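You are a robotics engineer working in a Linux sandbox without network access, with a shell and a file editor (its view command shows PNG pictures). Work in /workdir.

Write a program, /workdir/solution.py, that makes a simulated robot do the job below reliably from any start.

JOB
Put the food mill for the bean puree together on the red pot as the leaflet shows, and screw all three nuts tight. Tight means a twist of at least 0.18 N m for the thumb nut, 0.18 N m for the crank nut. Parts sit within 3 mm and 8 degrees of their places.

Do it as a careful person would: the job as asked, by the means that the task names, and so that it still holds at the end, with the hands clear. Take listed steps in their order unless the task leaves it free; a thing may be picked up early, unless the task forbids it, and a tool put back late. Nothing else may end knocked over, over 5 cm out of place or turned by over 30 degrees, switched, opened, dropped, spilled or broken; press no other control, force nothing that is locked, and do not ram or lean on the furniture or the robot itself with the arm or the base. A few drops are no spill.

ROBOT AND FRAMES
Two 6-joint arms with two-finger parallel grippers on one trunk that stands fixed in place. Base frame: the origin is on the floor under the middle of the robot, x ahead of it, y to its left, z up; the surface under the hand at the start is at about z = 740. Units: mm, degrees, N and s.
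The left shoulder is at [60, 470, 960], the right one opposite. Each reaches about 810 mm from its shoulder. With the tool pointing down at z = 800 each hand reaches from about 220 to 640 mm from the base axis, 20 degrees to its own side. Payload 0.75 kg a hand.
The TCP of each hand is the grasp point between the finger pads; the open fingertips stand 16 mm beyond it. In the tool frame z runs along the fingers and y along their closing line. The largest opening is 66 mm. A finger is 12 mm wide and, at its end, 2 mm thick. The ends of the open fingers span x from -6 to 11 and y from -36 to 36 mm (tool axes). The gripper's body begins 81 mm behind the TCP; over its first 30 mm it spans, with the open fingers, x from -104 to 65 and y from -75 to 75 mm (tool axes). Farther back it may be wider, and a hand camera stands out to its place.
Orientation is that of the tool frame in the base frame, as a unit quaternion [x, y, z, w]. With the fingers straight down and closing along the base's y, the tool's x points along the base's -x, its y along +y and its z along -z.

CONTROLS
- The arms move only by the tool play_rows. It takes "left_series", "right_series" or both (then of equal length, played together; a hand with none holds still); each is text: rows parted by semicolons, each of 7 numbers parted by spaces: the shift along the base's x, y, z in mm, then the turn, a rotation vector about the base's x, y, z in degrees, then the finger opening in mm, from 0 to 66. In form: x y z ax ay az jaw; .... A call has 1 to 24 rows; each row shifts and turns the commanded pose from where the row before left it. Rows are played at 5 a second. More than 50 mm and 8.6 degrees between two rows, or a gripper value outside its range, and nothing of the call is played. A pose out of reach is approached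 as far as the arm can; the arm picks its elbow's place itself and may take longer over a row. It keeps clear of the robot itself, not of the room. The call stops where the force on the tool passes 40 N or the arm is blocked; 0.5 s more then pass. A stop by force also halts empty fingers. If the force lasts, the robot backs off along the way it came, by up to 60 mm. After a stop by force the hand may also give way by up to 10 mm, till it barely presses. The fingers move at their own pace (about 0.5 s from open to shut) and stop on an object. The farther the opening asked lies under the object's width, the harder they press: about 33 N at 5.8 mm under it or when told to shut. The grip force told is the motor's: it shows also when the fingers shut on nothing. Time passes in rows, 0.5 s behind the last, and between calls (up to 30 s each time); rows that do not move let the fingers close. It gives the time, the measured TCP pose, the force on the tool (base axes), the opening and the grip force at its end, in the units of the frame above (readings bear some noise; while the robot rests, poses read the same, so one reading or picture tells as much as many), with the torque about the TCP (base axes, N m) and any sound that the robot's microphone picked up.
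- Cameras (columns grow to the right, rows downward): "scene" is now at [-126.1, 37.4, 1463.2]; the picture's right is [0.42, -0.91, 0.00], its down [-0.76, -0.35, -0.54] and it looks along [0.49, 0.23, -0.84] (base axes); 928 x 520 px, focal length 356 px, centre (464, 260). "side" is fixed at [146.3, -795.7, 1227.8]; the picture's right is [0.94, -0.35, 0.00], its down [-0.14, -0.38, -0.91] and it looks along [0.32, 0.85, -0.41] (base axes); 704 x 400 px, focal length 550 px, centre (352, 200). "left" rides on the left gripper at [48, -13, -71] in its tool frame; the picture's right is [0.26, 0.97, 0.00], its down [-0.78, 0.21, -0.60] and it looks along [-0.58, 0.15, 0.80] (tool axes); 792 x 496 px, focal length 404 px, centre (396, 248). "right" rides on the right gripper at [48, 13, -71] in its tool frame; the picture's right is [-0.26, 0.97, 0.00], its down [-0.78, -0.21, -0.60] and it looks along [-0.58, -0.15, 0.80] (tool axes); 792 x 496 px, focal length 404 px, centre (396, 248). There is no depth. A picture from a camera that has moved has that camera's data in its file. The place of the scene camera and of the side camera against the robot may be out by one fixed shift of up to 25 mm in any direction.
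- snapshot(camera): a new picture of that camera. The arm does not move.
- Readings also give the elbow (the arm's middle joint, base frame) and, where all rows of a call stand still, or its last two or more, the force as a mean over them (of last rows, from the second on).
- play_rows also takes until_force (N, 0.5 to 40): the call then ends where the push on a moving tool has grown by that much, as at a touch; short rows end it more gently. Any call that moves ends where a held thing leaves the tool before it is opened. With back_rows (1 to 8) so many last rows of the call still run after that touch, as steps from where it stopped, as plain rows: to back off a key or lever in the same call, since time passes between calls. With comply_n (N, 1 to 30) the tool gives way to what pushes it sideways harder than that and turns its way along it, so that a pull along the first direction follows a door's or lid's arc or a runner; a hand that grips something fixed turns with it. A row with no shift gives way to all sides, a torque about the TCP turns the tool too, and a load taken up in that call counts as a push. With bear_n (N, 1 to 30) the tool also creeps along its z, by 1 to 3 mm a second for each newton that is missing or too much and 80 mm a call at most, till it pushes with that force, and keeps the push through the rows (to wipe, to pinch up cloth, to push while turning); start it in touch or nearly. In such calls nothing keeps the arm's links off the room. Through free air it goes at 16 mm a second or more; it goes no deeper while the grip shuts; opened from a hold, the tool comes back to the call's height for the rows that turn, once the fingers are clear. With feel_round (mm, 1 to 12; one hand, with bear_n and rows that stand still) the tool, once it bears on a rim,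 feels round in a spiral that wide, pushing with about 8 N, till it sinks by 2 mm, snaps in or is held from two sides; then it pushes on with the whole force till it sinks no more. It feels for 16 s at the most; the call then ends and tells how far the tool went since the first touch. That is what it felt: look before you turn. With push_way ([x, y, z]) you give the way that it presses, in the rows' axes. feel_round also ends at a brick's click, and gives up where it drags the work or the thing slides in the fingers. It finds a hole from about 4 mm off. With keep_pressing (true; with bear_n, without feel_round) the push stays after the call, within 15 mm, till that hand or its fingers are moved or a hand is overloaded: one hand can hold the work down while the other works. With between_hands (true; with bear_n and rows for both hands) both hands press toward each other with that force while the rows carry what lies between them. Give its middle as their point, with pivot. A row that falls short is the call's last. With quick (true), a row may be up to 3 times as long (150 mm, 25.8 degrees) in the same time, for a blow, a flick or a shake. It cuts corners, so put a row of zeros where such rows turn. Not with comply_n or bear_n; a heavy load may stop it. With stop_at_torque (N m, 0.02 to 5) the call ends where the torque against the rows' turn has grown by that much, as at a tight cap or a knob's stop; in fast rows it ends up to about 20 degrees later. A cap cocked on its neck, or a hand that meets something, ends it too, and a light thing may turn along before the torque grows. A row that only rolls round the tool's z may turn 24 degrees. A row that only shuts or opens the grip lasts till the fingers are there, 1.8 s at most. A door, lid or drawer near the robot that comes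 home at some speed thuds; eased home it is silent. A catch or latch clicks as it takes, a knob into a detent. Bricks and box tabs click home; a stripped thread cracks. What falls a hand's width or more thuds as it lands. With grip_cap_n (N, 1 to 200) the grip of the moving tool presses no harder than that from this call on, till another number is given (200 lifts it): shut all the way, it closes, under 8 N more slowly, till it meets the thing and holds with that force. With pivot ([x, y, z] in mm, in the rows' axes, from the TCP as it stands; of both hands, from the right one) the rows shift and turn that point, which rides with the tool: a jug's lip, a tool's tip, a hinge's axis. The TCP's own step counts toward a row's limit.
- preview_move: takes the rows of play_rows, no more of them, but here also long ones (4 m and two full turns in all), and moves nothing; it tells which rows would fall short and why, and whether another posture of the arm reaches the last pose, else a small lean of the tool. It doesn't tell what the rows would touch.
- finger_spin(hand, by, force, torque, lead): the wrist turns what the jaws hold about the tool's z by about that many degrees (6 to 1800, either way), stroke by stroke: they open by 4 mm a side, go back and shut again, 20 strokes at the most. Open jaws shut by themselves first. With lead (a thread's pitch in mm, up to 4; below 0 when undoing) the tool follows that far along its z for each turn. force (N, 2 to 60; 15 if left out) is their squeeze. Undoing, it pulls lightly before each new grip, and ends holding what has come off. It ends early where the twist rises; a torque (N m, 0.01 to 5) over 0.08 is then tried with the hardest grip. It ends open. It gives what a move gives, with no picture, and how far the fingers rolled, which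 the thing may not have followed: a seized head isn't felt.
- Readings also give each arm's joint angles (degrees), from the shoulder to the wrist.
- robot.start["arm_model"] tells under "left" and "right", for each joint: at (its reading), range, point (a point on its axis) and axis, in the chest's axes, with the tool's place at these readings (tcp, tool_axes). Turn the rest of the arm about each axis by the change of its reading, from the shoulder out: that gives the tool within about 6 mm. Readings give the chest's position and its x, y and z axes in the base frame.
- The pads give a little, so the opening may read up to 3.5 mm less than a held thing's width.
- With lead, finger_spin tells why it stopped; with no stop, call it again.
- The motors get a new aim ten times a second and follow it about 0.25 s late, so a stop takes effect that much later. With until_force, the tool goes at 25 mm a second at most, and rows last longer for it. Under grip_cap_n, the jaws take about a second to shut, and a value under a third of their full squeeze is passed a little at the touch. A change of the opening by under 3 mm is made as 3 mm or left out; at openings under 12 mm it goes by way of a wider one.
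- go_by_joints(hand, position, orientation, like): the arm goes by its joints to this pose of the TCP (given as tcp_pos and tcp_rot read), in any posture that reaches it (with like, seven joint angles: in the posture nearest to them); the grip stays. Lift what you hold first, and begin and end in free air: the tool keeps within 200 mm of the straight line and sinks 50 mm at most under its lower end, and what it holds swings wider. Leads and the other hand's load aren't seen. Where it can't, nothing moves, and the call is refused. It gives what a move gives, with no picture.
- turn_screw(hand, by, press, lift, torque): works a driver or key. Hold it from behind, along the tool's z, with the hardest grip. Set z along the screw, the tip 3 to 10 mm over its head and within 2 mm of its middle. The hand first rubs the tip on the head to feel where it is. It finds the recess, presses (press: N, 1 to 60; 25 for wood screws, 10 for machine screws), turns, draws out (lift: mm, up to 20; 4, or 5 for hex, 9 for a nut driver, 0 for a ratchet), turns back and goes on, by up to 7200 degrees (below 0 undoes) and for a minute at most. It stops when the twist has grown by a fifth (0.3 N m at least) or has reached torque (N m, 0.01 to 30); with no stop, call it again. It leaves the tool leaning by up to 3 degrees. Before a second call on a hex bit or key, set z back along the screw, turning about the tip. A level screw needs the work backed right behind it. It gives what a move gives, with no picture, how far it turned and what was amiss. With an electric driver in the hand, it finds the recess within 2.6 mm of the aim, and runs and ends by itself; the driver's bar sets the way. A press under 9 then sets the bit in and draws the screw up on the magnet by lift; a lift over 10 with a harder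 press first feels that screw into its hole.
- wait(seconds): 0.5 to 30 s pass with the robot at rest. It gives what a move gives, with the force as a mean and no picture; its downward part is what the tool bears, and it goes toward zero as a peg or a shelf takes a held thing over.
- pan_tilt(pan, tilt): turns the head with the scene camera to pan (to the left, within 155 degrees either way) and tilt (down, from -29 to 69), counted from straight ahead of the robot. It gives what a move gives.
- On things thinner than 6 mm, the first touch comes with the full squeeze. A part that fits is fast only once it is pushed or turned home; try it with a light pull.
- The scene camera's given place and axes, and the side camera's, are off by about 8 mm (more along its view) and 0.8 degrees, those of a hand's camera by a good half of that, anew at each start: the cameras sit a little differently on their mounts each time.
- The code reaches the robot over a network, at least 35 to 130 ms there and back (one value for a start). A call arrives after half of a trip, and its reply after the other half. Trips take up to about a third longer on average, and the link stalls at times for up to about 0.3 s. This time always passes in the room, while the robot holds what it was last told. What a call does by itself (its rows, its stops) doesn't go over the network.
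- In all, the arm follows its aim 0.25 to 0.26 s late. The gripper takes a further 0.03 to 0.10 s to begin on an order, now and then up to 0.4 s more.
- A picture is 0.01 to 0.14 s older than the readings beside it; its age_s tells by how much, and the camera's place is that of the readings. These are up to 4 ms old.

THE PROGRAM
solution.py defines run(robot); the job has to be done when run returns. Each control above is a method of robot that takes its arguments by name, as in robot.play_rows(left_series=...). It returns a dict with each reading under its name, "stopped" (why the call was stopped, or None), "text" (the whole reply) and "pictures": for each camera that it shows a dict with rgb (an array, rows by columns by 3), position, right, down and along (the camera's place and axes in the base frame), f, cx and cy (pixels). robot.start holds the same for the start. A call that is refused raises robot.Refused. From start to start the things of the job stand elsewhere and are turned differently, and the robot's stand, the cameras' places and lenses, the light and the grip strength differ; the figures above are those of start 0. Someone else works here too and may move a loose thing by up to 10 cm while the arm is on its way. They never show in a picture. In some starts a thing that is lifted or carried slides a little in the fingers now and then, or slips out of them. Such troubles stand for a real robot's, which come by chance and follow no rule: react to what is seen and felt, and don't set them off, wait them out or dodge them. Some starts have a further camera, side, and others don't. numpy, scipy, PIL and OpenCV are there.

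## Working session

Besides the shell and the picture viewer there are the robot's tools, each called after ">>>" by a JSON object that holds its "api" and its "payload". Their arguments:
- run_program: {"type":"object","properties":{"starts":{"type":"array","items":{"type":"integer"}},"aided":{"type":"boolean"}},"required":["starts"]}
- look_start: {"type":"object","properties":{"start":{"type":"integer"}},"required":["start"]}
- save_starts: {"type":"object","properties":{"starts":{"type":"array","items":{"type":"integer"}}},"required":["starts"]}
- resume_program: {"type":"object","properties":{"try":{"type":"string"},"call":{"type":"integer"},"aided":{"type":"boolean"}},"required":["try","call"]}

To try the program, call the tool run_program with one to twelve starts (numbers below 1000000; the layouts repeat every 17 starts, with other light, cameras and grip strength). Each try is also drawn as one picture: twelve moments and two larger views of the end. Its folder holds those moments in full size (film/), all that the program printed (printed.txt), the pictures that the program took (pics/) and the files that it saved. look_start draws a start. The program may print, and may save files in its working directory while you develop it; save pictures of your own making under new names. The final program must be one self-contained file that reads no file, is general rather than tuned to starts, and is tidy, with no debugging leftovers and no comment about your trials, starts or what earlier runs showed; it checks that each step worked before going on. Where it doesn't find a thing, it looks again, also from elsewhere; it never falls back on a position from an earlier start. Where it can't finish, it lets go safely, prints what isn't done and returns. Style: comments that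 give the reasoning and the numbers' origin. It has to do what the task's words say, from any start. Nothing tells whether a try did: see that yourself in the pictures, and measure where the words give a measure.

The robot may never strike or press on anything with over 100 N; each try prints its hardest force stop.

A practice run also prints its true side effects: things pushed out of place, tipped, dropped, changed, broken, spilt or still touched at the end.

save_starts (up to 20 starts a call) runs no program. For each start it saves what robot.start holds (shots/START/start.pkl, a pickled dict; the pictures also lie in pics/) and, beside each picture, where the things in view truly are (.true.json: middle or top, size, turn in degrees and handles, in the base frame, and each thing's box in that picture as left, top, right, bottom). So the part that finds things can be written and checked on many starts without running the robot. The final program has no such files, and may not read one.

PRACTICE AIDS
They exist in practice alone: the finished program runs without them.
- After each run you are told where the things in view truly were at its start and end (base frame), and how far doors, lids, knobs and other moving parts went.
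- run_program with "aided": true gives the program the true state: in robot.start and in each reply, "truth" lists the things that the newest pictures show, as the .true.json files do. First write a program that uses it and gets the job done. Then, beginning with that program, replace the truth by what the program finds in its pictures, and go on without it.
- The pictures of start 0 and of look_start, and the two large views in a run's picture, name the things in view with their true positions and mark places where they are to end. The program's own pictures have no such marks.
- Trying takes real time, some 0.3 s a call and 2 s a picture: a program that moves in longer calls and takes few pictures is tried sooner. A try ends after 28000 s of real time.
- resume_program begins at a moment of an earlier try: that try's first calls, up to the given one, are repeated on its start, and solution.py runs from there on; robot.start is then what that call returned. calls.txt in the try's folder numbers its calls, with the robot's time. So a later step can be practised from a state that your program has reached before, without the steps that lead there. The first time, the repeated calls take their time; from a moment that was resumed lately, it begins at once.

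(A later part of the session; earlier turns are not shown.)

View /tmp/m1.png

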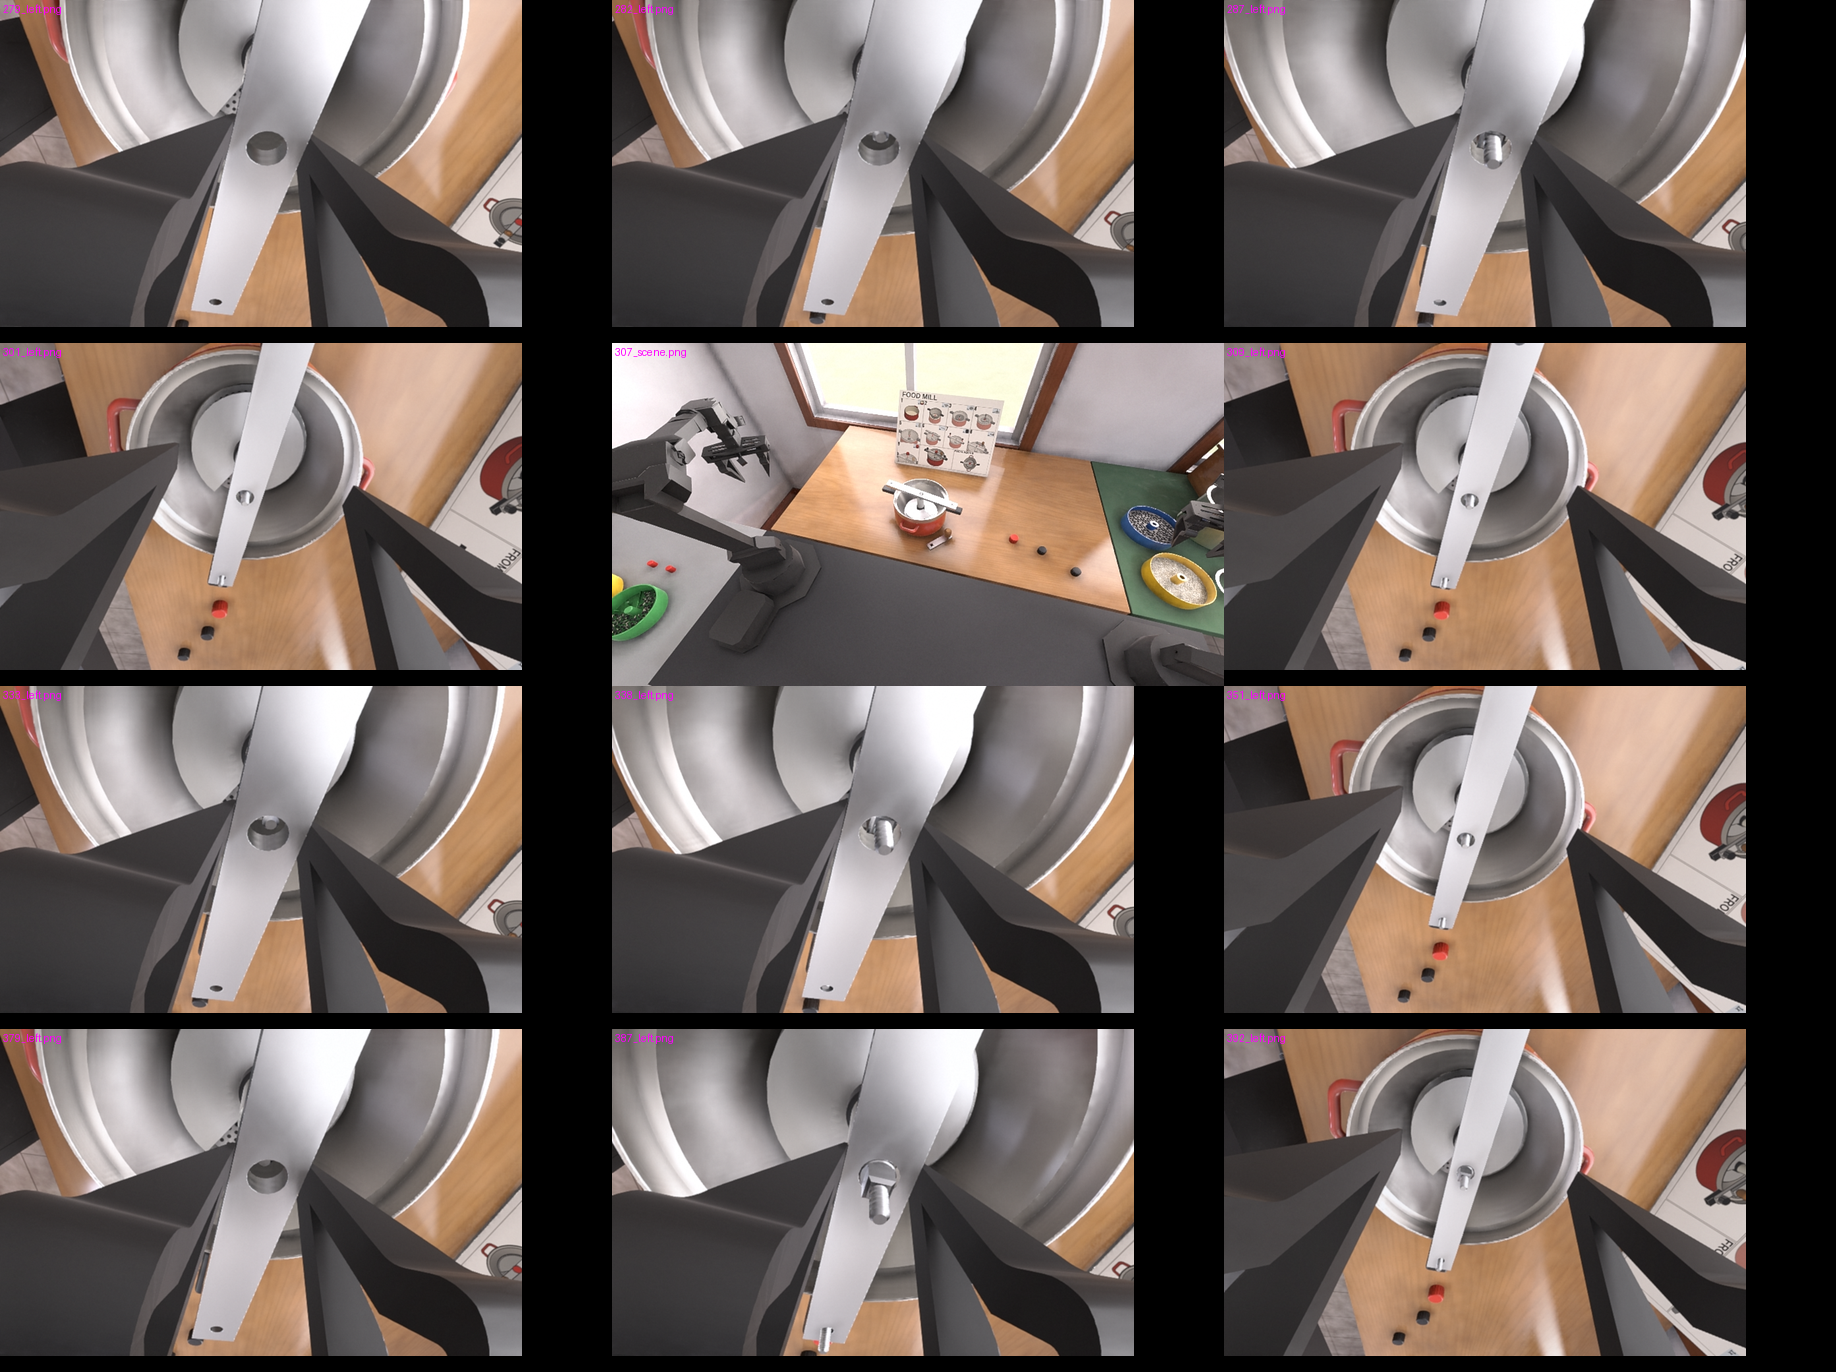

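>>> {"api": "run_program", "payload": {"starts": [84,85,86,87,88,89,90,91,92,93,94,95]}}

```text
start 84: the program ran to its end; ended at 1832 s after 937 calls; force stops 0; side effects: none; picture: runs/036_start84/film.png
truly, at the start (base frame, mm): enamel pot middle [430.0, 199.0, 782.0], turned 88.0 degrees; mill bowl middle [578.0, 581.0, 790.0], turned -7.0 degrees; sieve disc middle [672.0, -244.0, 749.0], turned 166.0 degrees; mill paddle middle [433.0, -212.0, 792.0], turned 74.0 degrees; spacer bush middle [396.0, 69.0, 761.0], turned -153.0 degrees; bridge bar middle [438.0, 405.0, 745.0], turned -169.0 degrees; crank middle [400.0, -58.0, 763.0], turned 79.0 degrees; thumb nut middle [344.0, 52.0, 749.0], turned 39.0 degrees; thumb nut middle [269.0, -24.0, 749.0], turned 105.0 degrees; crank nut middle [314.0, -84.0, 751.0], turned -155.0 degrees
truly, at the end (base frame, mm): enamel pot middle [431.0, 199.0, 782.0], turned 88.0 degrees; mill bowl middle [430.0, 199.0, 817.0], turned -92.0 degrees; sieve disc middle [430.0, 200.0, 779.0], turned -179.0 degrees; mill paddle middle [430.0, 199.0, 825.0], turned -94.0 degrees; spacer bush middle [430.0, 199.0, 824.0], turned 144.0 degrees; bridge bar middle [430.0, 199.0, 850.0], turned 88.0 degrees; crank middle [432.0, 165.0, 879.0], turned -87.0 degrees; thumb nut middle [434.0, 312.0, 864.0], turned 38.0 degrees; thumb nut middle [426.0, 86.0, 864.0], turned 179.0 degrees; crank nut middle [430.0, 199.0, 876.0], turned -97.0 degrees; rice pan middle [362.0, -564.0, 761.0], turned -90.0 degrees; pan rack middle [380.0, -754.0, 796.0], turned -90.0 degrees; bean pan middle [560.0, -548.0, 761.0], turned -90.0 degrees; small inner pot middle [610.0, -754.0, 810.0], turned -90.0 degrees
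Trouble with the sieve disc: the right arm was stopped: stopped in row 8 (right hand): the held thing left the tool; the commanded pose is now the measured one.
Trouble with the sieve disc: the left arm was stopped: stopped in row 5 (left hand): the held thing left the tool; the commanded pose is now the measured one.
The mill is together, and its three nuts are tight.

start 85: the program ran to its end; ended at 2530 s after 1297 calls; force stops 0; side effects: none; picture: runs/036_start85/film.png
truly, at the start (base frame, mm): enamel pot middle [450.0, 134.0, 782.0], turned -87.0 degrees; mill bowl middle [434.0, 474.0, 790.0], turned -88.0 degrees; sieve disc middle [629.0, -232.0, 749.0], turned 69.0 degrees; mill paddle middle [357.0, -111.0, 792.0], turned 3.0 degrees; spacer bush middle [266.0, 57.0, 761.0], turned -135.0 degrees; bridge bar middle [231.0, 336.0, 745.0], turned -96.0 degrees; crank middle [347.0, -234.0, 763.0], turned -164.0 degrees; thumb nut middle [276.0, 127.0, 749.0], turned -32.0 degrees; thumb nut middle [259.0, -61.0, 749.0], turned 122.0 degrees; crank nut middle [463.0, -113.0, 751.0], turned -59.0 degrees
truly, at the end (base frame, mm): enamel pot middle [445.0, 194.0, 782.0], turned -105.0 degrees; mill bowl middle [446.0, 193.0, 817.0], turned -107.0 degrees; sieve disc middle [446.0, 192.0, 779.0], turned 111.0 degrees; mill paddle middle [445.0, 192.0, 825.0], turned -107.0 degrees; spacer bush middle [446.0, 192.0, 824.0], turned -19.0 degrees; bridge bar middle [445.0, 192.0, 850.0], turned 74.0 degrees; crank middle [384.0, 86.0, 753.0], turned -43.0 degrees; thumb nut middle [478.0, 301.0, 864.0], turned -46.0 degrees; thumb nut middle [413.0, 84.0, 864.0], turned -16.0 degrees; crank nut middle [446.0, 192.0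, 882.0], turned -58.0 degrees; rice pan middle [312.0, -614.0, 761.0], turned -90.0 degrees; bean pan middle [510.0, -598.0, 761.0], turned -90.0 degrees; pan rack middle [330.0, -804.0, 796.0], turned -90.0 degrees; small inner pot middle [560.0, -804.0, 810.0], turned -90.0 degrees
Trouble with the bridge bar: the left arm was stopped: stopped in row 7 (left hand): the held thing left the tool; the commanded pose is now the measured one.
Trouble with the crank: the left arm was stopped: stopped in row 9 (left hand): the held thing left the tool; the commanded pose is now the measured one.
Trouble with the crank: the crank could not be taken up.
Trouble with the crank: the crank could not be taken up.
Trouble with the crank: the crank could not be taken up.
Trouble with the crank nut: the crank is not seen by the right hand.
Trouble with the crank nut: the crank is not seen by the right hand.
Trouble with the crank nut: the crank is not seen by the right hand.
Trouble with the crank nut: the crank is not seen by the right hand.
Trouble with the crank nut: the crank is not seen by the right hand.
Trouble with the crank nut: the crank is not seen by the right hand.
Not done: crank nut, setting crank and bowl square.

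start 86: the program ran to its end; ended at 1765 s after 915 calls; force stops 0; side effects: none; picture: runs/036_start86/film.png
truly, at the start (base frame, mm): enamel pot middle [386.0, 275.0, 782.0], turned -92.0 degrees; mill bowl middle [500.0, 660.0, 790.0], turned -93.0 degrees; sieve disc middle [647.0, -141.0, 749.0], turned -116.0 degrees; mill paddle middle [380.0, 93.0, 792.0], turned -81.0 degrees; spacer bush middle [418.0, -7.0, 761.0], turned 57.0 degrees; bridge bar middle [298.0, 515.0, 745.0], turned 57.0 degrees; crank middle [242.0, 109.0, 763.0], turned 97.0 degrees; thumb nut middle [256.0, 3.0, 749.0], turned 168.0 degrees; thumb nut middle [404.0, -86.0, 749.0], turned -4.0 degrees; crank nut middle [524.0, -144.0, 751.0], turned -169.0 degrees; leaflet middle [693.0, 178.0, 873.0], turned -80.0 degrees
truly, at the end (base frame, mm): enamel pot middle [388.0, 227.0, 782.0], turned -92.0 degrees; mill bowl middle [388.0, 229.0, 817.0], turned -94.0 degrees; sieve disc middle [388.0, 228.0, 779.0], turned 16.0 degrees; mill paddle middle [387.0, 227.0, 825.0], turned -98.0 degrees; spacer bush middle [388.0, 227.0, 824.0], turned 79.0 degrees; bridge bar middle [388.0, 228.0, 850.0], turned -94.0 degrees; crank middle [387.0, 194.0, 879.0], turned -91.0 degrees; thumb nut middle [396.0, 341.0, 864.0], turned 177.0 degrees; thumb nut middle [379.0, 116.0, 864.0], turned 108.0 degrees; crank nut middle [387.0, 227.0, 876.0], turned -172.0 degrees; rice pan middle [312.0, -464.0, 761.0], turned -90.0 degrees; pan rack middle [330.0, -654.0, 796.0], turned -90.0 degrees; bean pan middle [510.0, -448.0, 761.0], turned -90.0 degrees; small inner pot middle [560.0, -654.0, 810.0], turned -90.0 degrees
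Trouble with the bridge bar: the bridge bar is not seen lying on its seat.
The mill is together, and its three nuts are tight.

start 87: the program ran to its end; ended at 2002 s after 987 calls; force stops 0; side effects: none; picture: runs/036_start87/film.png
truly, at the start (base frame, mm): enamel pot middle [491.0, 64.0, 782.0], turned -89.0 degrees; mill bowl middle [542.0, 361.0, 790.0], turned -92.0 degrees; sieve disc middle [427.0, -387.0, 749.0], turned 148.0 degrees; mill paddle middle [556.0, -179.0, 792.0], turned -172.0 degrees; spacer bush middle [435.0, -149.0, 761.0], turned 113.0 degrees; bridge bar middle [392.0, 315.0, 745.0], turned -93.0 degrees; crank middle [298.0, 151.0, 763.0], turned 171.0 degrees; thumb nut middle [312.0, -47.0, 749.0], turned 158.0 degrees; thumb nut middle [286.0, -106.0, 749.0], turned -38.0 degrees; crank nut middle [368.0, -134.0, 751.0], turned 102.0 degrees
truly, at the end (base frame, mm): enamel pot middle [384.0, 162.0, 782.0], turned -88.0 degrees; mill bowl middle [384.0, 163.0, 817.0], turned -87.0 degrees; sieve disc middle [383.0, 163.0, 779.0], turned -165.0 degrees; mill paddle middle [383.0, 162.0, 825.0], turned -89.0 degrees; spacer bush middle [383.0, 162.0, 824.0], turned 53.0 degrees; bridge bar middle [383.0, 163.0, 850.0], turned 93.0 degrees; crank middle [387.0, 129.0, 879.0], turned -82.0 degrees; thumb nut middle [379.0, 276.0, 864.0], turned 176.0 degrees; thumb nut middle [389.0, 50.0, 864.0], turned 128.0 degrees; crank nut middle [383.0, 162.0, 876.0], turned 149.0 degrees; rice pan middle [362.0, -664.0, 761.0], turned -90.0 degrees; bean pan middle [560.0, -648.0, 761.0], turned -90.0 degrees; pan rack middle [380.0, -854.0, 796.0], turned -90.0 degrees
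Trouble with the bridge bar: the bridge bar is not seen lying on its seat.
The mill is together, and its three nuts are tight.

start 88: the program ran to its end; ended at 1728 s after 889 calls; force stops 0; side effects: none; picture: runs/036_start88/film.png
truly, at the start (base frame, mm): enamel pot middle [519.0, 189.0, 782.0], turned -84.0 degrees; mill bowl middle [535.0, 492.0, 790.0], turned 85.0 degrees; sieve disc middle [594.0, -218.0, 749.0], turned 172.0 degrees; mill paddle middle [561.0, -39.0, 792.0], turned -124.0 degrees; spacer bush middle [351.0, -222.0, 761.0], turned 14.0 degrees; bridge bar middle [333.0, 455.0, 745.0], turned 89.0 degrees; crank middle [312.0, 162.0, 763.0], turned -108.0 degrees; thumb nut middle [368.0, -73.0, 749.0], turned 4.0 degrees; thumb nut middle [425.0, -224.0, 749.0], turned -80.0 degrees; crank nut middle [449.0, -60.0, 751.0], turned 164.0 degrees
truly, at the end (base frame, mm): enamel pot middle [480.0, 203.0, 782.0], turned -107.0 degrees; mill bowl middle [480.0, 203.0, 817.0], turned 73.0 degrees; sieve disc middle [480.0, 204.0, 779.0], turned -115.0 degrees; mill paddle middle [479.0, 203.0, 825.0], turned -110.0 degrees; spacer bush middle [479.0, 203.0, 824.0], turned 69.0 degrees; bridge bar middle [480.0, 204.0, 850.0], turned 73.0 degrees; crank middle [472.0, 171.0, 879.0], turned -103.0 degrees; thumb nut middle [514.0, 311.0, 864.0], turned -56.0 degrees; thumb nut middle [447.0, 95.0, 864.0], turned 112.0 degrees; crank nut middle [480.0, 203.0, 876.0], turned 53.0 degrees; rice pan middle [362.0, -564.0, 761.0], turned -90.0 degrees; pan rack middle [380.0, -754.0, 796.0], turned -90.0 degrees; bean pan middle [560.0, -548.0, 761.0], turned -90.0 degrees; small inner pot middle [610.0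, -754.0, 810.0], turned -90.0 degrees
The mill is together, and its three nuts are tight.

start 89: the program ran to its end; ended at 1884 s after 994 calls; force stops 0; side effects: none; picture: runs/036_start89/film.png
truly, at the start (base frame, mm): enamel pot middle [555.0, 130.0, 782.0], turned -87.0 degrees; mill bowl middle [601.0, 411.0, 790.0], turned 92.0 degrees; sieve disc middle [649.0, -291.0, 749.0], turned -25.0 degrees; mill paddle middle [624.0, -76.0, 792.0], turned -44.0 degrees; spacer bush middle [323.0, -215.0, 761.0], turned 157.0 degrees; bridge bar middle [390.0, 415.0, 745.0], turned -54.0 degrees; crank middle [383.0, 137.0, 763.0], turned -81.0 degrees; thumb nut middle [525.0, -267.0, 749.0], turned 120.0 degrees; thumb nut middle [346.0, -282.0, 749.0], turned -120.0 degrees; crank nut middle [500.0, -116.0, 751.0], turned -126.0 degrees
truly, at the end (base frame, mm): enamel pot middle [390.0, 173.0, 782.0], turned -88.0 degrees; mill bowl middle [389.0, 173.0, 817.0], turned 92.0 degrees; sieve disc middle [390.0, 172.0, 779.0], turned 67.0 degrees; mill paddle middle [389.0, 172.0, 825.0], turned -94.0 degrees; spacer bush middle [390.0, 171.0, 824.0], turned -65.0 degrees; bridge bar middle [390.0, 172.0, 850.0], turned 93.0 degrees; crank middle [391.0, 138.0, 879.0], turned -87.0 degrees; thumb nut middle [394.0, 60.0, 864.0], turned 21.0 degrees; thumb nut middle [385.0, 286.0, 864.0], turned 118.0 degrees; crank nut middle [389.0, 172.0, 876.0], turned -38.0 degrees; rice pan middle [412.0, -614.0, 761.0], turned -90.0 degrees; pan rack middle [430.0, -804.0, 796.0], turned -90.0 degrees; bean pan middle [610.0, -598.0, 761.0], turned -90.0 degrees
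Trouble with the bridge bar: the left arm was stopped: stopped in row 7 (left hand): the held thing left the tool; the commanded pose is now the measured one.
Trouble with the bridge bar: the bridge bar is not seen lying on its seat.
The mill is together, and its three nuts are tight.

start 90: the program ran to its end; ended at 2044 s after 1059 calls; force stops 1, the hardest at 40 N; side effects: none; picture: runs/036_start90/film.png
truly, at the start (base frame, mm): enamel pot middle [516.0, 2.0, 782.0], turned -108.0 degrees; mill bowl middle [652.0, 342.0, 790.0], turned -9.0 degrees; sieve disc middle [584.0, -314.0, 749.0], turned -107.0 degrees; mill paddle middle [329.0, -381.0, 792.0], turned -99.0 degrees; spacer bush middle [313.0, -159.0, 761.0], turned 113.0 degrees; bridge bar middle [371.0, 286.0, 745.0], turned -96.0 degrees; crank middle [267.0, 50.0, 763.0], turned 119.0 degrees; thumb nut middle [426.0, -349.0, 749.0], turned 111.0 degrees; thumb nut middle [319.0, -237.0, 749.0], turned -37.0 degrees; crank nut middle [440.0, -172.0, 751.0], turned -50.0 degrees
truly, at the end (base frame, mm): enamel pot middle [372.0, 117.0, 782.0], turned -101.0 degrees; mill bowl middle [371.0, 118.0, 817.0], turned -120.0 degrees; sieve disc middle [370.0, 118.0, 779.0], turned 15.0 degrees; mill paddle middle [369.0, 119.0, 825.0], turned -120.0 degrees; spacer bush middle [369.0, 118.0, 824.0], turned -25.0 degrees; bridge bar middle [371.0, 119.0, 850.0], turned 59.0 degrees; crank middle [333.0, 319.0, 763.0], turned -163.0 degrees; thumb nut middle [314.0, 20.0, 864.0], turned -179.0 degrees; thumb nut middle [428.0, 215.0, 864.0], turned -144.0 degrees; crank nut middle [440.0, -172.0, 751.0], turned -50.0 degrees; rice pan middle [362.0,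 -764.0, 761.0], turned -90.0 degrees; bean pan middle [560.0, -748.0, 761.0], turned -90.0 degrees
Trouble with the thumb nut: the thumb nut is not seen on its thread.
Trouble with the crank: the left arm was stopped: stopped in row 1 (left hand): the force on the tool passed its limit at 40 N (the readings are from after the stop); the commanded pose is now the measured one.
Trouble with the crank: the bowl stays askew on the pot.
Trouble with the crank: the bowl stays askew on the pot.
Trouble with the crank: the bowl stays askew on the pot.
Trouble with the crank: the bowl stays askew on the pot.
Trouble with the crank: the bowl stays askew on the pot.
Not done: crank, crank nut, setting crank and bowl square.

start 91: the program ran to its end; ended at 1654 s after 878 calls; force stops 0; side effects: none; picture: runs/036_start91/film.png
truly, at the start (base frame, mm): enamel pot middle [541.0, 115.0, 782.0], turned 0.0 degrees; mill bowl middle [562.0, 456.0, 790.0], turned 173.0 degrees; sieve disc middle [567.0, -338.0, 749.0], turned -131.0 degrees; mill paddle middle [558.0, -105.0, 792.0], turned -60.0 degrees; spacer bush middle [352.0, -413.0, 761.0], turned 47.0 degrees; bridge bar middle [345.0, 365.0, 745.0], turned 89.0 degrees; crank middle [291.0, 138.0, 763.0], turned 69.0 degrees; thumb nut middle [314.0, -166.0, 749.0], turned -137.0 degrees; thumb nut middle [417.0, -372.0, 749.0], turned -119.0 degrees; crank nut middle [346.0, -110.0, 751.0], turned -59.0 degrees
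truly, at the end (base frame, mm): enamel pot middle [467.0, 160.0, 782.0], turned 51.0 degrees; mill bowl middle [468.0, 160.0, 817.0], turned 50.0 degrees; sieve disc middle [467.0, 159.0, 779.0], turned -4.0 degrees; mill paddle middle [467.0, 158.0, 825.0], turned -134.0 degrees; spacer bush middle [467.0, 158.0, 824.0], turned 150.0 degrees; bridge bar middle [467.0, 159.0, 850.0], turned 50.0 degrees; crank middle [447.0, 131.0, 879.0], turned -127.0 degrees; thumb nut middle [541.0, 246.0, 864.0], turned -30.0 degrees; thumb nut middle [395.0, 74.0, 864.0], turned -101.0 degrees; crank nut middle [467.0, 158.0, 876.0], turned -39.0 degrees; rice pan middle [362.0, -664.0, 761.0], turned -90.0 degrees; bean pan middle [560.0, -648.0, 761.0], turned -90.0 degrees; pan rack middle [380.0, -854.0, 796.0], turned -90.0 degrees
The mill is together, and its three nuts are tight.

start 92: the program ran to its end; ended at 1749 s after 932 calls; force stops 0; side effects: none; picture: runs/036_start92/film.png
truly, at the start (base frame, mm): enamel pot middle [422.0, 83.0, 782.0], turned -88.0 degrees; mill bowl middle [463.0, 405.0, 790.0], turned -99.0 degrees; sieve disc middle [289.0, -367.0, 749.0], turned -91.0 degrees; mill paddle middle [560.0, -98.0, 792.0], turned -87.0 degrees; spacer bush middle [539.0, -268.0, 761.0], turned 104.0 degrees; bridge bar middle [267.0, 360.0, 745.0], turned 113.0 degrees; crank middle [294.0, -100.0, 763.0], turned 57.0 degrees; thumb nut middle [250.0, 72.0, 749.0], turned -1.0 degrees; thumb nut middle [450.0, -230.0, 749.0], turned -2.0 degrees; crank nut middle [579.0, -211.0, 751.0], turned 136.0 degrees; leaflet middle [730.0, 54.0, 873.0], turned -90.0 degrees
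truly, at the end (base frame, mm): enamel pot middle [432.0, 120.0, 782.0], turned -115.0 degrees; mill bowl middle [432.0, 120.0, 817.0], turned -115.0 degrees; sieve disc middle [432.0, 120.0, 779.0], turned -52.0 degrees; mill paddle middle [432.0, 120.0, 825.0], turned -118.0 degrees; spacer bush middle [432.0, 120.0, 824.0], turned -60.0 degrees; bridge bar middle [432.0, 121.0, 850.0], turned -115.0 degrees; crank middle [420.0, 89.0, 879.0], turned -111.0 degrees; thumb nut middle [480.0, 222.0, 864.0], turned 18.0 degrees; thumb nut middle [384.0, 18.0, 864.0], turned 121.0 degrees; crank nut middle [432.0, 120.0, 876.0], turned -115.0 degrees; rice pan middle [312.0, -664.0, 761.0], turned -90.0 degrees; bean pan middle [510.0, -648.0, 761.0], turned -90.0 degrees; pan rack middle [330.0, -854.0, 796.0], turned -90.0 degrees
The mill is together, and its three nuts are tight.

start 93: the program ran to its end; ended at 1689 s after 878 calls; force stops 0; side effects: none; picture: runs/036_start93/film.png
truly, at the start (base frame, mm): enamel pot middle [591.0, 230.0, 782.0], turned -87.0 degrees; mill bowl middle [631.0, 531.0, 790.0], turned -101.0 degrees; sieve disc middle [661.0, -221.0, 749.0], turned -79.0 degrees; mill paddle middle [609.0, -14.0, 792.0], turned 176.0 degrees; spacer bush middle [426.0, -59.0, 761.0], turned 126.0 degrees; bridge bar middle [422.0, 334.0, 745.0], turned -94.0 degrees; crank middle [439.0, 22.0, 763.0], turned 113.0 degrees; thumb nut middle [506.0, -10.0, 749.0], turned -155.0 degrees; thumb nut middle [372.0, -26.0, 749.0], turned 32.0 degrees; crank nut middle [449.0, -265.0, 751.0], turned 0.0 degrees; rice pan middle [462.0, -514.0, 761.0], turned -90.0 degrees; bean pan middle [660.0, -498.0, 761.0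], turned -90.0 degrees
truly, at the end (base frame, mm): enamel pot middle [403.0, 231.0, 782.0], turned -99.0 degrees; mill bowl middle [404.0, 232.0, 817.0], turned -99.0 degrees; sieve disc middle [405.0, 232.0, 779.0], turned 2.0 degrees; mill paddle middle [404.0, 231.0, 825.0], turned -103.0 degrees; spacer bush middle [404.0, 232.0, 824.0], turned 143.0 degrees; bridge bar middle [405.0, 232.0, 850.0], turned 81.0 degrees; crank middle [401.0, 198.0, 879.0], turned -96.0 degrees; thumb nut middle [386.0, 121.0, 864.0], turned -73.0 degrees; thumb nut middle [422.0, 344.0, 864.0], turned -4.0 degrees; crank nut middle [404.0, 231.0, 876.0], turned 81.0 degrees; rice pan middle [462.0, -514.0, 761.0], turned -90.0 degrees; pan rack middle [480.0, -704.0, 796.0], turned -90.0 degrees; bean pan middle [660.0, -498.0, 761.0], turned -90.0 degrees
The mill is together, and its three nuts are tight.

start 94: the program ran to its end; ended at 1482 s after 802 calls; force stops 0; side effects: none; picture: runs/036_start94/film.png
truly, at the start (base frame, mm): enamel pot middle [457.0, 261.0, 782.0], turned -81.0 degrees; mill bowl middle [479.0, 578.0, 790.0], turned -96.0 degrees; sieve disc middle [463.0, -130.0, 749.0], turned -153.0 degrees; mill paddle middle [263.0, -229.0, 792.0], turned -138.0 degrees; spacer bush middle [598.0, -37.0, 761.0], turned 63.0 degrees; bridge bar middle [270.0, 548.0, 745.0], turned 100.0 degrees; crank middle [395.0, 58.0, 763.0], turned 146.0 degrees; thumb nut middle [278.0, 72.0, 749.0], turned -92.0 degrees; thumb nut middle [289.0, 8.0, 749.0], turned 93.0 degrees; crank nut middle [279.0, -60.0, 751.0], turned -77.0 degrees
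truly, at the end (base frame, mm): enamel pot middle [420.0, 216.0, 782.0], turned -83.0 degrees; mill bowl middle [420.0, 217.0, 817.0], turned -82.0 degrees; sieve disc middle [421.0, 216.0, 779.0], turned 172.0 degrees; mill paddle middle [421.0, 215.0, 825.0], turned -87.0 degrees; spacer bush middle [421.0, 215.0, 824.0], turned 135.0 degrees; bridge bar middle [420.0, 216.0, 850.0], turned 99.0 degrees; crank middle [427.0, 182.0, 879.0], turned -80.0 degrees; thumb nut middle [403.0, 328.0, 864.0], turned -97.0 degrees; thumb nut middle [436.0, 105.0, 864.0], turned -111.0 degrees; crank nut middle [421.0, 215.0, 876.0], turned -59.0 degrees; rice pan middle [312.0, -514.0, 761.0], turned -90.0 degrees; pan rack middle [330.0, -704.0, 796.0], turned -90.0 degrees; bean pan middle [510.0, -498.0, 761.0], turned -90.0 degrees; small inner pot middle [560.0, -704.0, 810.0], turned -90.0 degrees
The mill is together, and its three nuts are tight.

start 95: the program ran to its end; ended at 1613 s after 883 calls; force stops 0; side effects: none; picture: runs/036_start95/film.png
truly, at the start (base frame, mm): enamel pot middle [474.0, 146.0, 782.0], turned -87.0 degrees; mill bowl middle [527.0, 467.0, 790.0], turned 77.0 degrees; sieve disc middle [505.0, -246.0, 749.0], turned 89.0 degrees; mill paddle middle [589.0, -96.0, 792.0], turned 115.0 degrees; spacer bush middle [283.0, 29.0, 761.0], turned 75.0 degrees; bridge bar middle [327.0, 400.0, 745.0], turned 81.0 degrees; crank middle [353.0, -163.0, 763.0], turned -138.0 degrees; thumb nut middle [432.0, -79.0, 749.0], turned -121.0 degrees; thumb nut middle [402.0, -334.0, 749.0], turned -9.0 degrees; crank nut middle [404.0, -25.0, 751.0], turned -151.0 degrees
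truly, at the end (base frame, mm): enamel pot middle [416.0, 195.0, 782.0], turned -88.0 degrees; mill bowl middle [415.0, 195.0, 817.0], turned 92.0 degrees; sieve disc middle [416.0, 195.0, 779.0], turned 165.0 degrees; mill paddle middle [416.0, 194.0, 825.0], turned -93.0 degrees; spacer bush middle [415.0, 194.0, 824.0], turned 117.0 degrees; bridge bar middle [416.0, 194.0, 850.0], turned -88.0 degrees; crank middle [419.0, 160.0, 879.0], turned -86.0 degrees; thumb nut middle [410.0, 308.0, 864.0], turned 47.0 degrees; thumb nut middle [420.0, 82.0, 864.0], turned 38.0 degrees; crank nut middle [416.0, 193.0, 876.0], turned -59.0 degrees; rice pan middle [362.0, -614.0, 761.0], turned -90.0 degrees; bean pan middle [560.0, -598.0, 761.0], turned -90.0 degrees; pan rack middle [380.0, -804.0, 796.0], turned -90.0 degrees
The mill is together, and its three nuts are tight.
```

View /workdir/runs/036_start85/film.png

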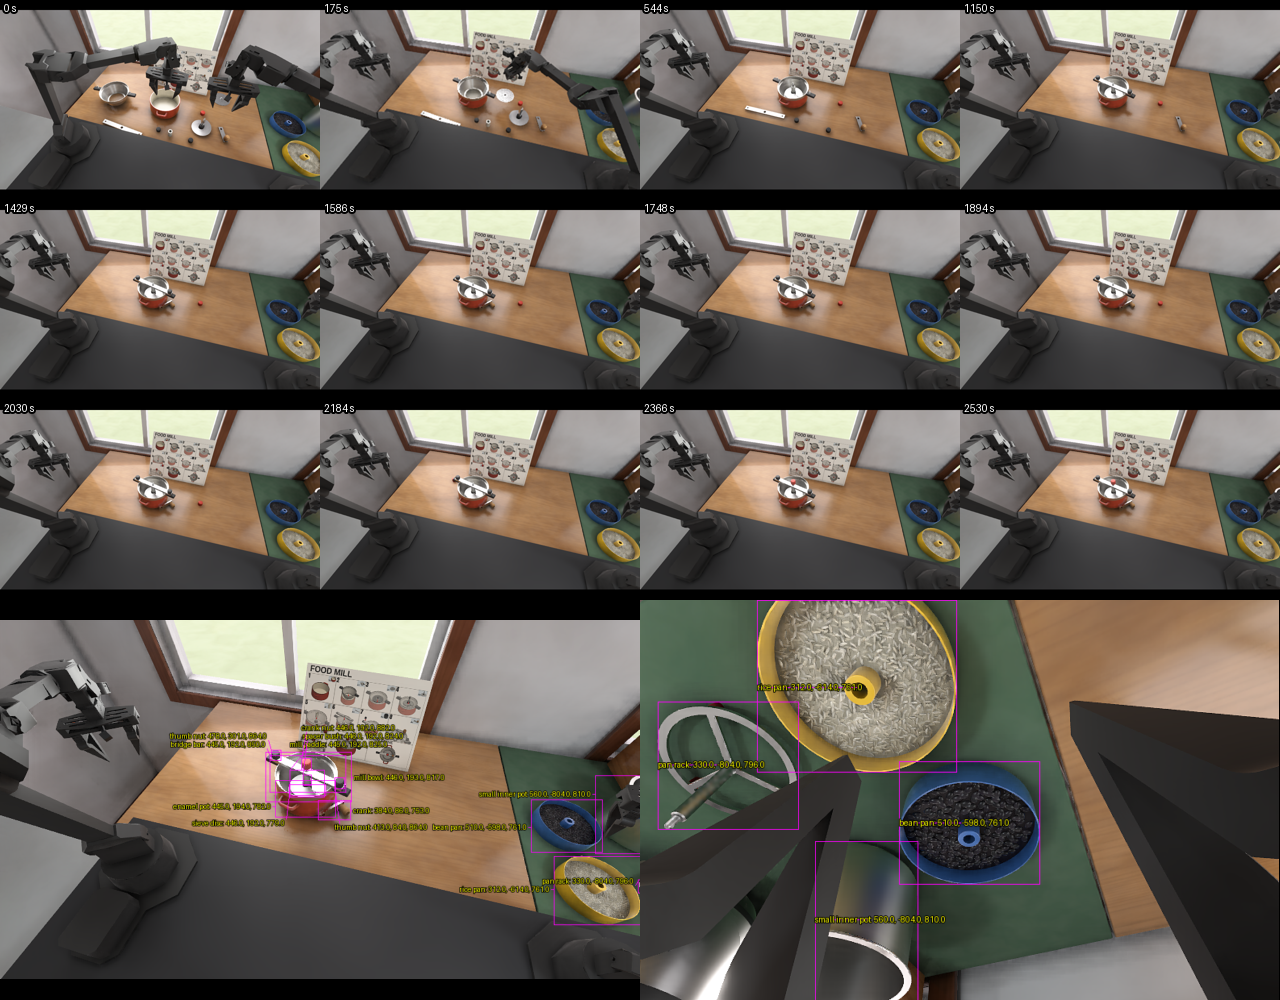

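View /workdir/runs/036_start90/film.png

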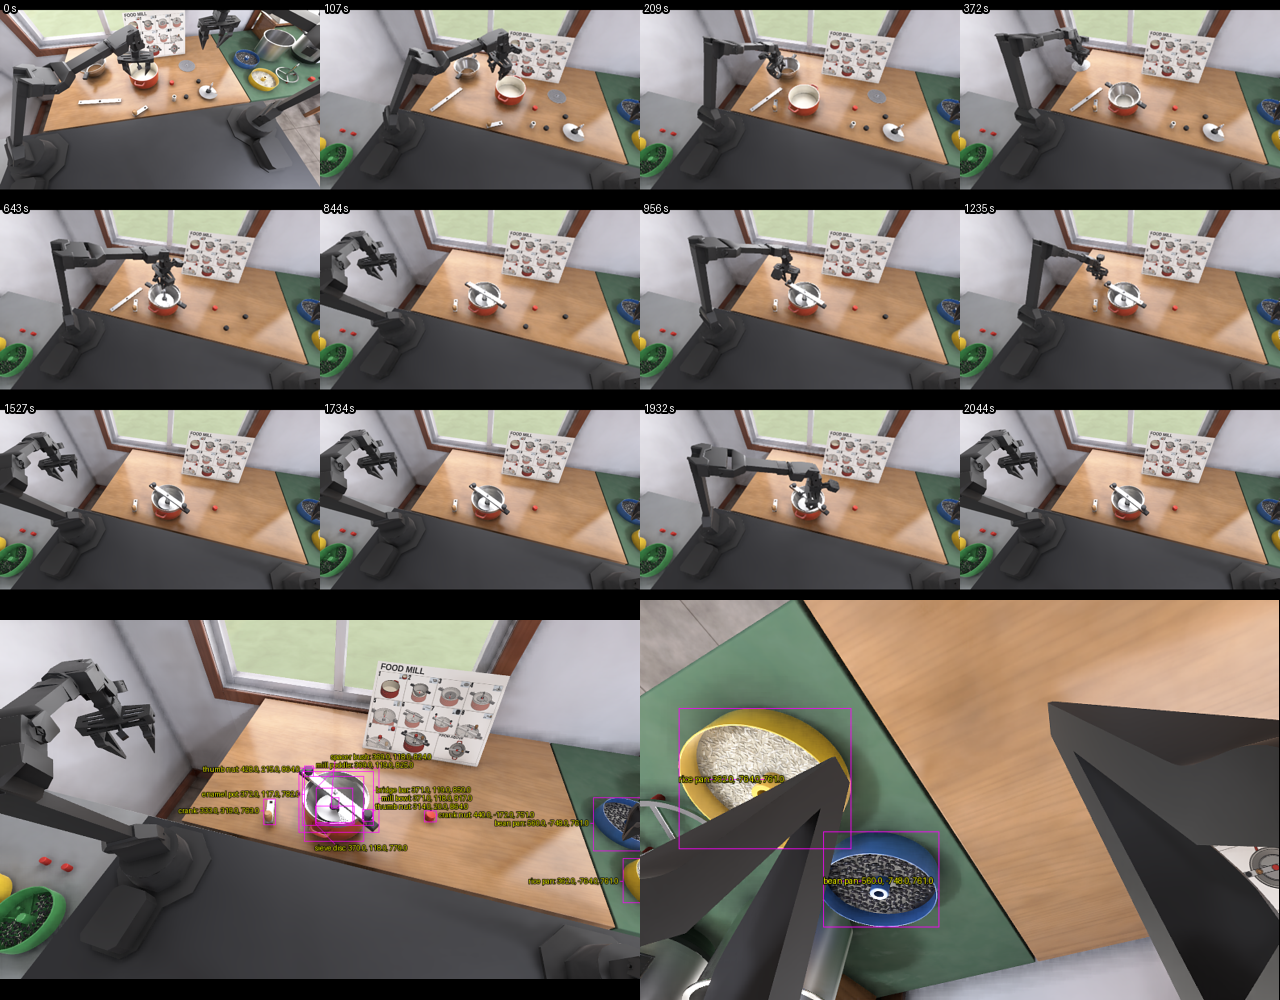

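```bash
cd /workdir && cat src/m_nuts.py
```

```text
# ----------------------------------------------------------------------------------------
# Screwing the nuts on.
# ----------------------------------------------------------------------------------------

STROKE = (-166., 166.)          # the wrist rolls 175 degrees either way
LET_GO = 50.                    # an opening that clears the nut, and the knob beside it
THREAD = 6 * 360.               # a nut goes down by 6 mm, at a pitch of 1 mm
FOLLOW = 2.5                    # mm that the hand aims low, so as not to hold the nut back
TIPS = np.array([0, 0, FINGERTIP])
# The job asks for 0.18 N m. A reading scatters by 0.04, so the mean of two has to be 4.5 sigma
# above that. Once a nut bears, a degree adds 0.018 N m on a stud and 0.003 N m on the crank.
TIGHT, STEP = 0.31, {THUMB_NUT: 3.5, CRANK_NUT: 5.5}


class Screwing(Assembly):
    def __init__(self, robot):
        super().__init__(robot)
        self.tight = []                         # the nuts that are done
        self.turned, self.drags = 0., []        # of the nut at hand: its turn, the wrist's friction
        self.fork = None                        # the right hand's pose while it holds the crank

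    def height_of(self, nut):
        """How far the nut still is above what it is to clamp."""
        return nut.place[2] - self.world.table - SEAT[nut.part]

    def centre_on(self, nut, above, within):
        """Set the wrist's axis on the nut, and the pads so far above its upper 12.5 mm."""
        arm, T = self.left, level(self.left.tool)
        tips = self.world.table + SEAT[nut.part] + nut.part.height - 12.5 + above
        tips += np.clip(self.height_of(nut), 0, ON_THREAD[nut.part])
        T = shifted(T, np.r_[nut.place[:2], tips] - carried(T, TIPS))
        for _ in range(4):
            error = arm.error(T, TIPS)
            if norm(error[:2]) > within or abs(error[2]) > 2.5:
                arm.glide(T, TIPS, rest=2)

    def regrip(self, nut, roll):
        """Open, roll back, set the wrist's axis on the nut and shut. The hand may have drawn the
        mill along, so the nut is looked for where the fingers had it."""
        arm = self.left
        had = np.r_[carried(arm.tool, TIPS)[:2], nut.place[2]]
        self.world.assume(nut, upright(had), (3, 3, 1.5, .3, .3, 1))
        arm.relax()
        arm.grip(LET_GO)
        self.centre_on(nut, 1.5, within=4.)
        if arm.way[:5].any():
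            arm.relax()
        self.steady_crank()
        arm.roll(roll)
        self.drags.append(abs(arm.twist))
        if not self.confirm(self.look(arm), nut, NUDGED):
            raise Trouble('the %s is not seen on its thread' % nut.part.name)
        self.centre_on(nut, 0., within=1.6)
        arm.grip(0)
        note('regrip: nut up', self.height_of(nut), nut.place[:2], 'w', arm.width, 'drag', self.drags[-1])
        if not nut.part.grips[0].agrees(arm.width):
            raise Trouble('the %s is not between the fingers' % nut.part.name)
        arm.relax(FOLLOW)

    def tighten(self, nut, rolls):
        """Turn on in small steps and tell whether the nut got tight, or False if it doesn't bear
        yet. Fingers that slip walk off the nut, so they grip anew after ten steps; and the
        longer they slip, the less margin is asked for."""
        arm, step = self.left, STEP[nut.part]
        for enough in np.linspace(0.28, 0.19, 6):
            self.regrip(nut, np.clip(arm.rolled - 10 * step, rolls[0], rolls[1] - 11 * step))
            twists, drag = [0.], float(np.median(self.drags))
            while len(twists) <= 10 and np.mean(twists[-2:]) < TIGHT:
                arm.roll(arm.rolled + step)
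                twists.append(arm.twist - drag)
            note('tighten', drag, np.array(twists))
            if np.mean(twists[-2:]) >= TIGHT or np.mean(twists[-6:]) > enough:
                return True
            if np.mean(twists[-6:]) < 0.07:
                return False
        raise Trouble('the fingers slip on the %s' % nut.part.name)

    def screw(self, nut, rolls):
        """Run the nut, which the fingers hold, down stroke by stroke till the twist rises, then
        tighten it. A twist that rises early comes from a finger that has met something."""
        arm = self.left
        for _ in range(int(1.7 * THREAD / (rolls[1] - rolls[0])) + 3):
            start, stopped = arm.rolled, None
            if start < rolls[1] - 15:
                stopped = arm.roll(rolls[1], 11., stop_at_torque=0.11)['stopped']
            self.turned += arm.rolled - start
            note('stroke', self.turned / 360, arm.twist, stopped and stopped[20:70])
            nearly_down = self.turned > .75 * THREAD or self.height_of(nut) < 2
            if stopped and nearly_down and self.tighten(nut, rolls):
                self.tight.append(nut)
                arm.relax()
                self.withdraw(arm, LET_GO)
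                return
            self.regrip(nut, rolls[0])
        raise Trouble('the %s does not get tight' % nut.part.name)

    def hold_nut(self, part, rolls):
        """Have the fingers shut on a nut that is on its thread: the last one if that isn't
        tight yet, or else a new one."""
        arm, nut = self.left, self.mill[-1]
        if nut.part is part and nut not in self.tight:
            roll = np.mean(rolls)
            facing = upright((0, 0, 0), bearing(nut.place - arm.chain.shoulder) - roll) @ DOWN
            self.travel(arm, self.overhead(arm, shifted(facing, nut.place)))
            arm.jaw = LET_GO
            for above in (25, 1.5):
                self.confirm(self.look(arm), nut, NUDGED)
                self.centre_on(nut, above, within=2.)
            self.regrip(nut, rolls[0])
            return nut
        self.insert(part, (rolls[0], rolls[1] - 40))
        held, self.held['left'] = self.held['left'], None
        self.mill.append(self.stand(part, arm.tool @ held.T, SEATED, None))
        arm.relax(FOLLOW)
        self.turned, self.drags = 0., []
        return self.mill[-1]

    def screw_thumb_nut(self):
        self.screw(self.hold_nut(THUMB_NUT, STROKE), STROKE)
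        self.view_mill()

    # --- the crank nut: the shaft would turn with it, so the right hand holds the crank ---

    def hold_crank(self, G):
        """Slide the right hand's fingers round the knob, to the pose G in the crank's frame. They
        leave it 2 mm either side, so that they can't tilt the crank or pull at the mill."""
        arm, crank, T = self.right, Thing(CRANK), self.in_mill(CRANK)[0].T
        arm.jaw = LET_GO
        self.travel(arm, T @ G @ pose((0, 0, -110)), speed=30.)
        for distance in (45, 0):
            # This posture is new to the arm's model, so the knob is measured from here.
            self.fork, view = T @ G, self.look(arm)
            if not self.confirm(view, self.world.assume(crank, T, (5, 5, 5, .5, .5, 2)), NUDGED):
                raise Trouble('the crank is not seen by the right hand')
            note('knob', change_between(T, crank.T))
            T, self.fork = crank.T, crank.T @ G
            arm.glide(self.fork @ pose((0, 0, -distance)), FORK)
            arm.settle(self.fork @ pose((0, 0, -distance)), FORK, within=1.5, tries=2)
        arm.grip(30)

    def steady_crank(self):
        """The right wrist yields to the crank's push and sags with time: bring it back. The knob
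        is tall, so the height matters less."""
        for _ in range(0 if self.fork is None else 3):
            if norm(self.right.error(self.fork, FORK)[:3] * (1, 1, .6)) > 4:
                note('fork off by', self.right.error(self.fork, FORK))
                self.right.glide(self.fork, FORK, speed=3.)

    def release_crank(self):
        arm = self.right
        arm.grip(LET_GO)
        arm.glide(arm.tool @ pose((0, 0, -90)), speed=10.)
        self.fork = None
        self.park(arm)
        arm.jaw = arm.OPEN

    def screw_crank_nut(self):
        self.square_crank(0., within=8.)
        crank = self.in_mill(CRANK)[0]
        cost, fork = fork_round_knob(self.room(crank, *self.in_mill(CRANK_NUT)), crank.T)
        note('fork', cost, fork[:3, 3], fork[:3, 2])
        if cost == np.inf:
            raise Trouble('the right hand does not reach the crank')
        # The long side of the left gripper's body has to keep 65 degrees off the right hand.
        away = wrap(bearing(crank.place - self.left.chain.shoulder) - bearing(-fork[:3, 2]))
        rolls = max((STROKE[0], away - 65), (away + 65, STROKE[1]), key=np.diff)
        note('rolls', away, rolls)
        G = inv(crank.T) @ fork
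        nut = self.hold_nut(CRANK_NUT, rolls)
        self.hold_crank(G)
        self.screw(nut, rolls)
        self.release_crank()
```

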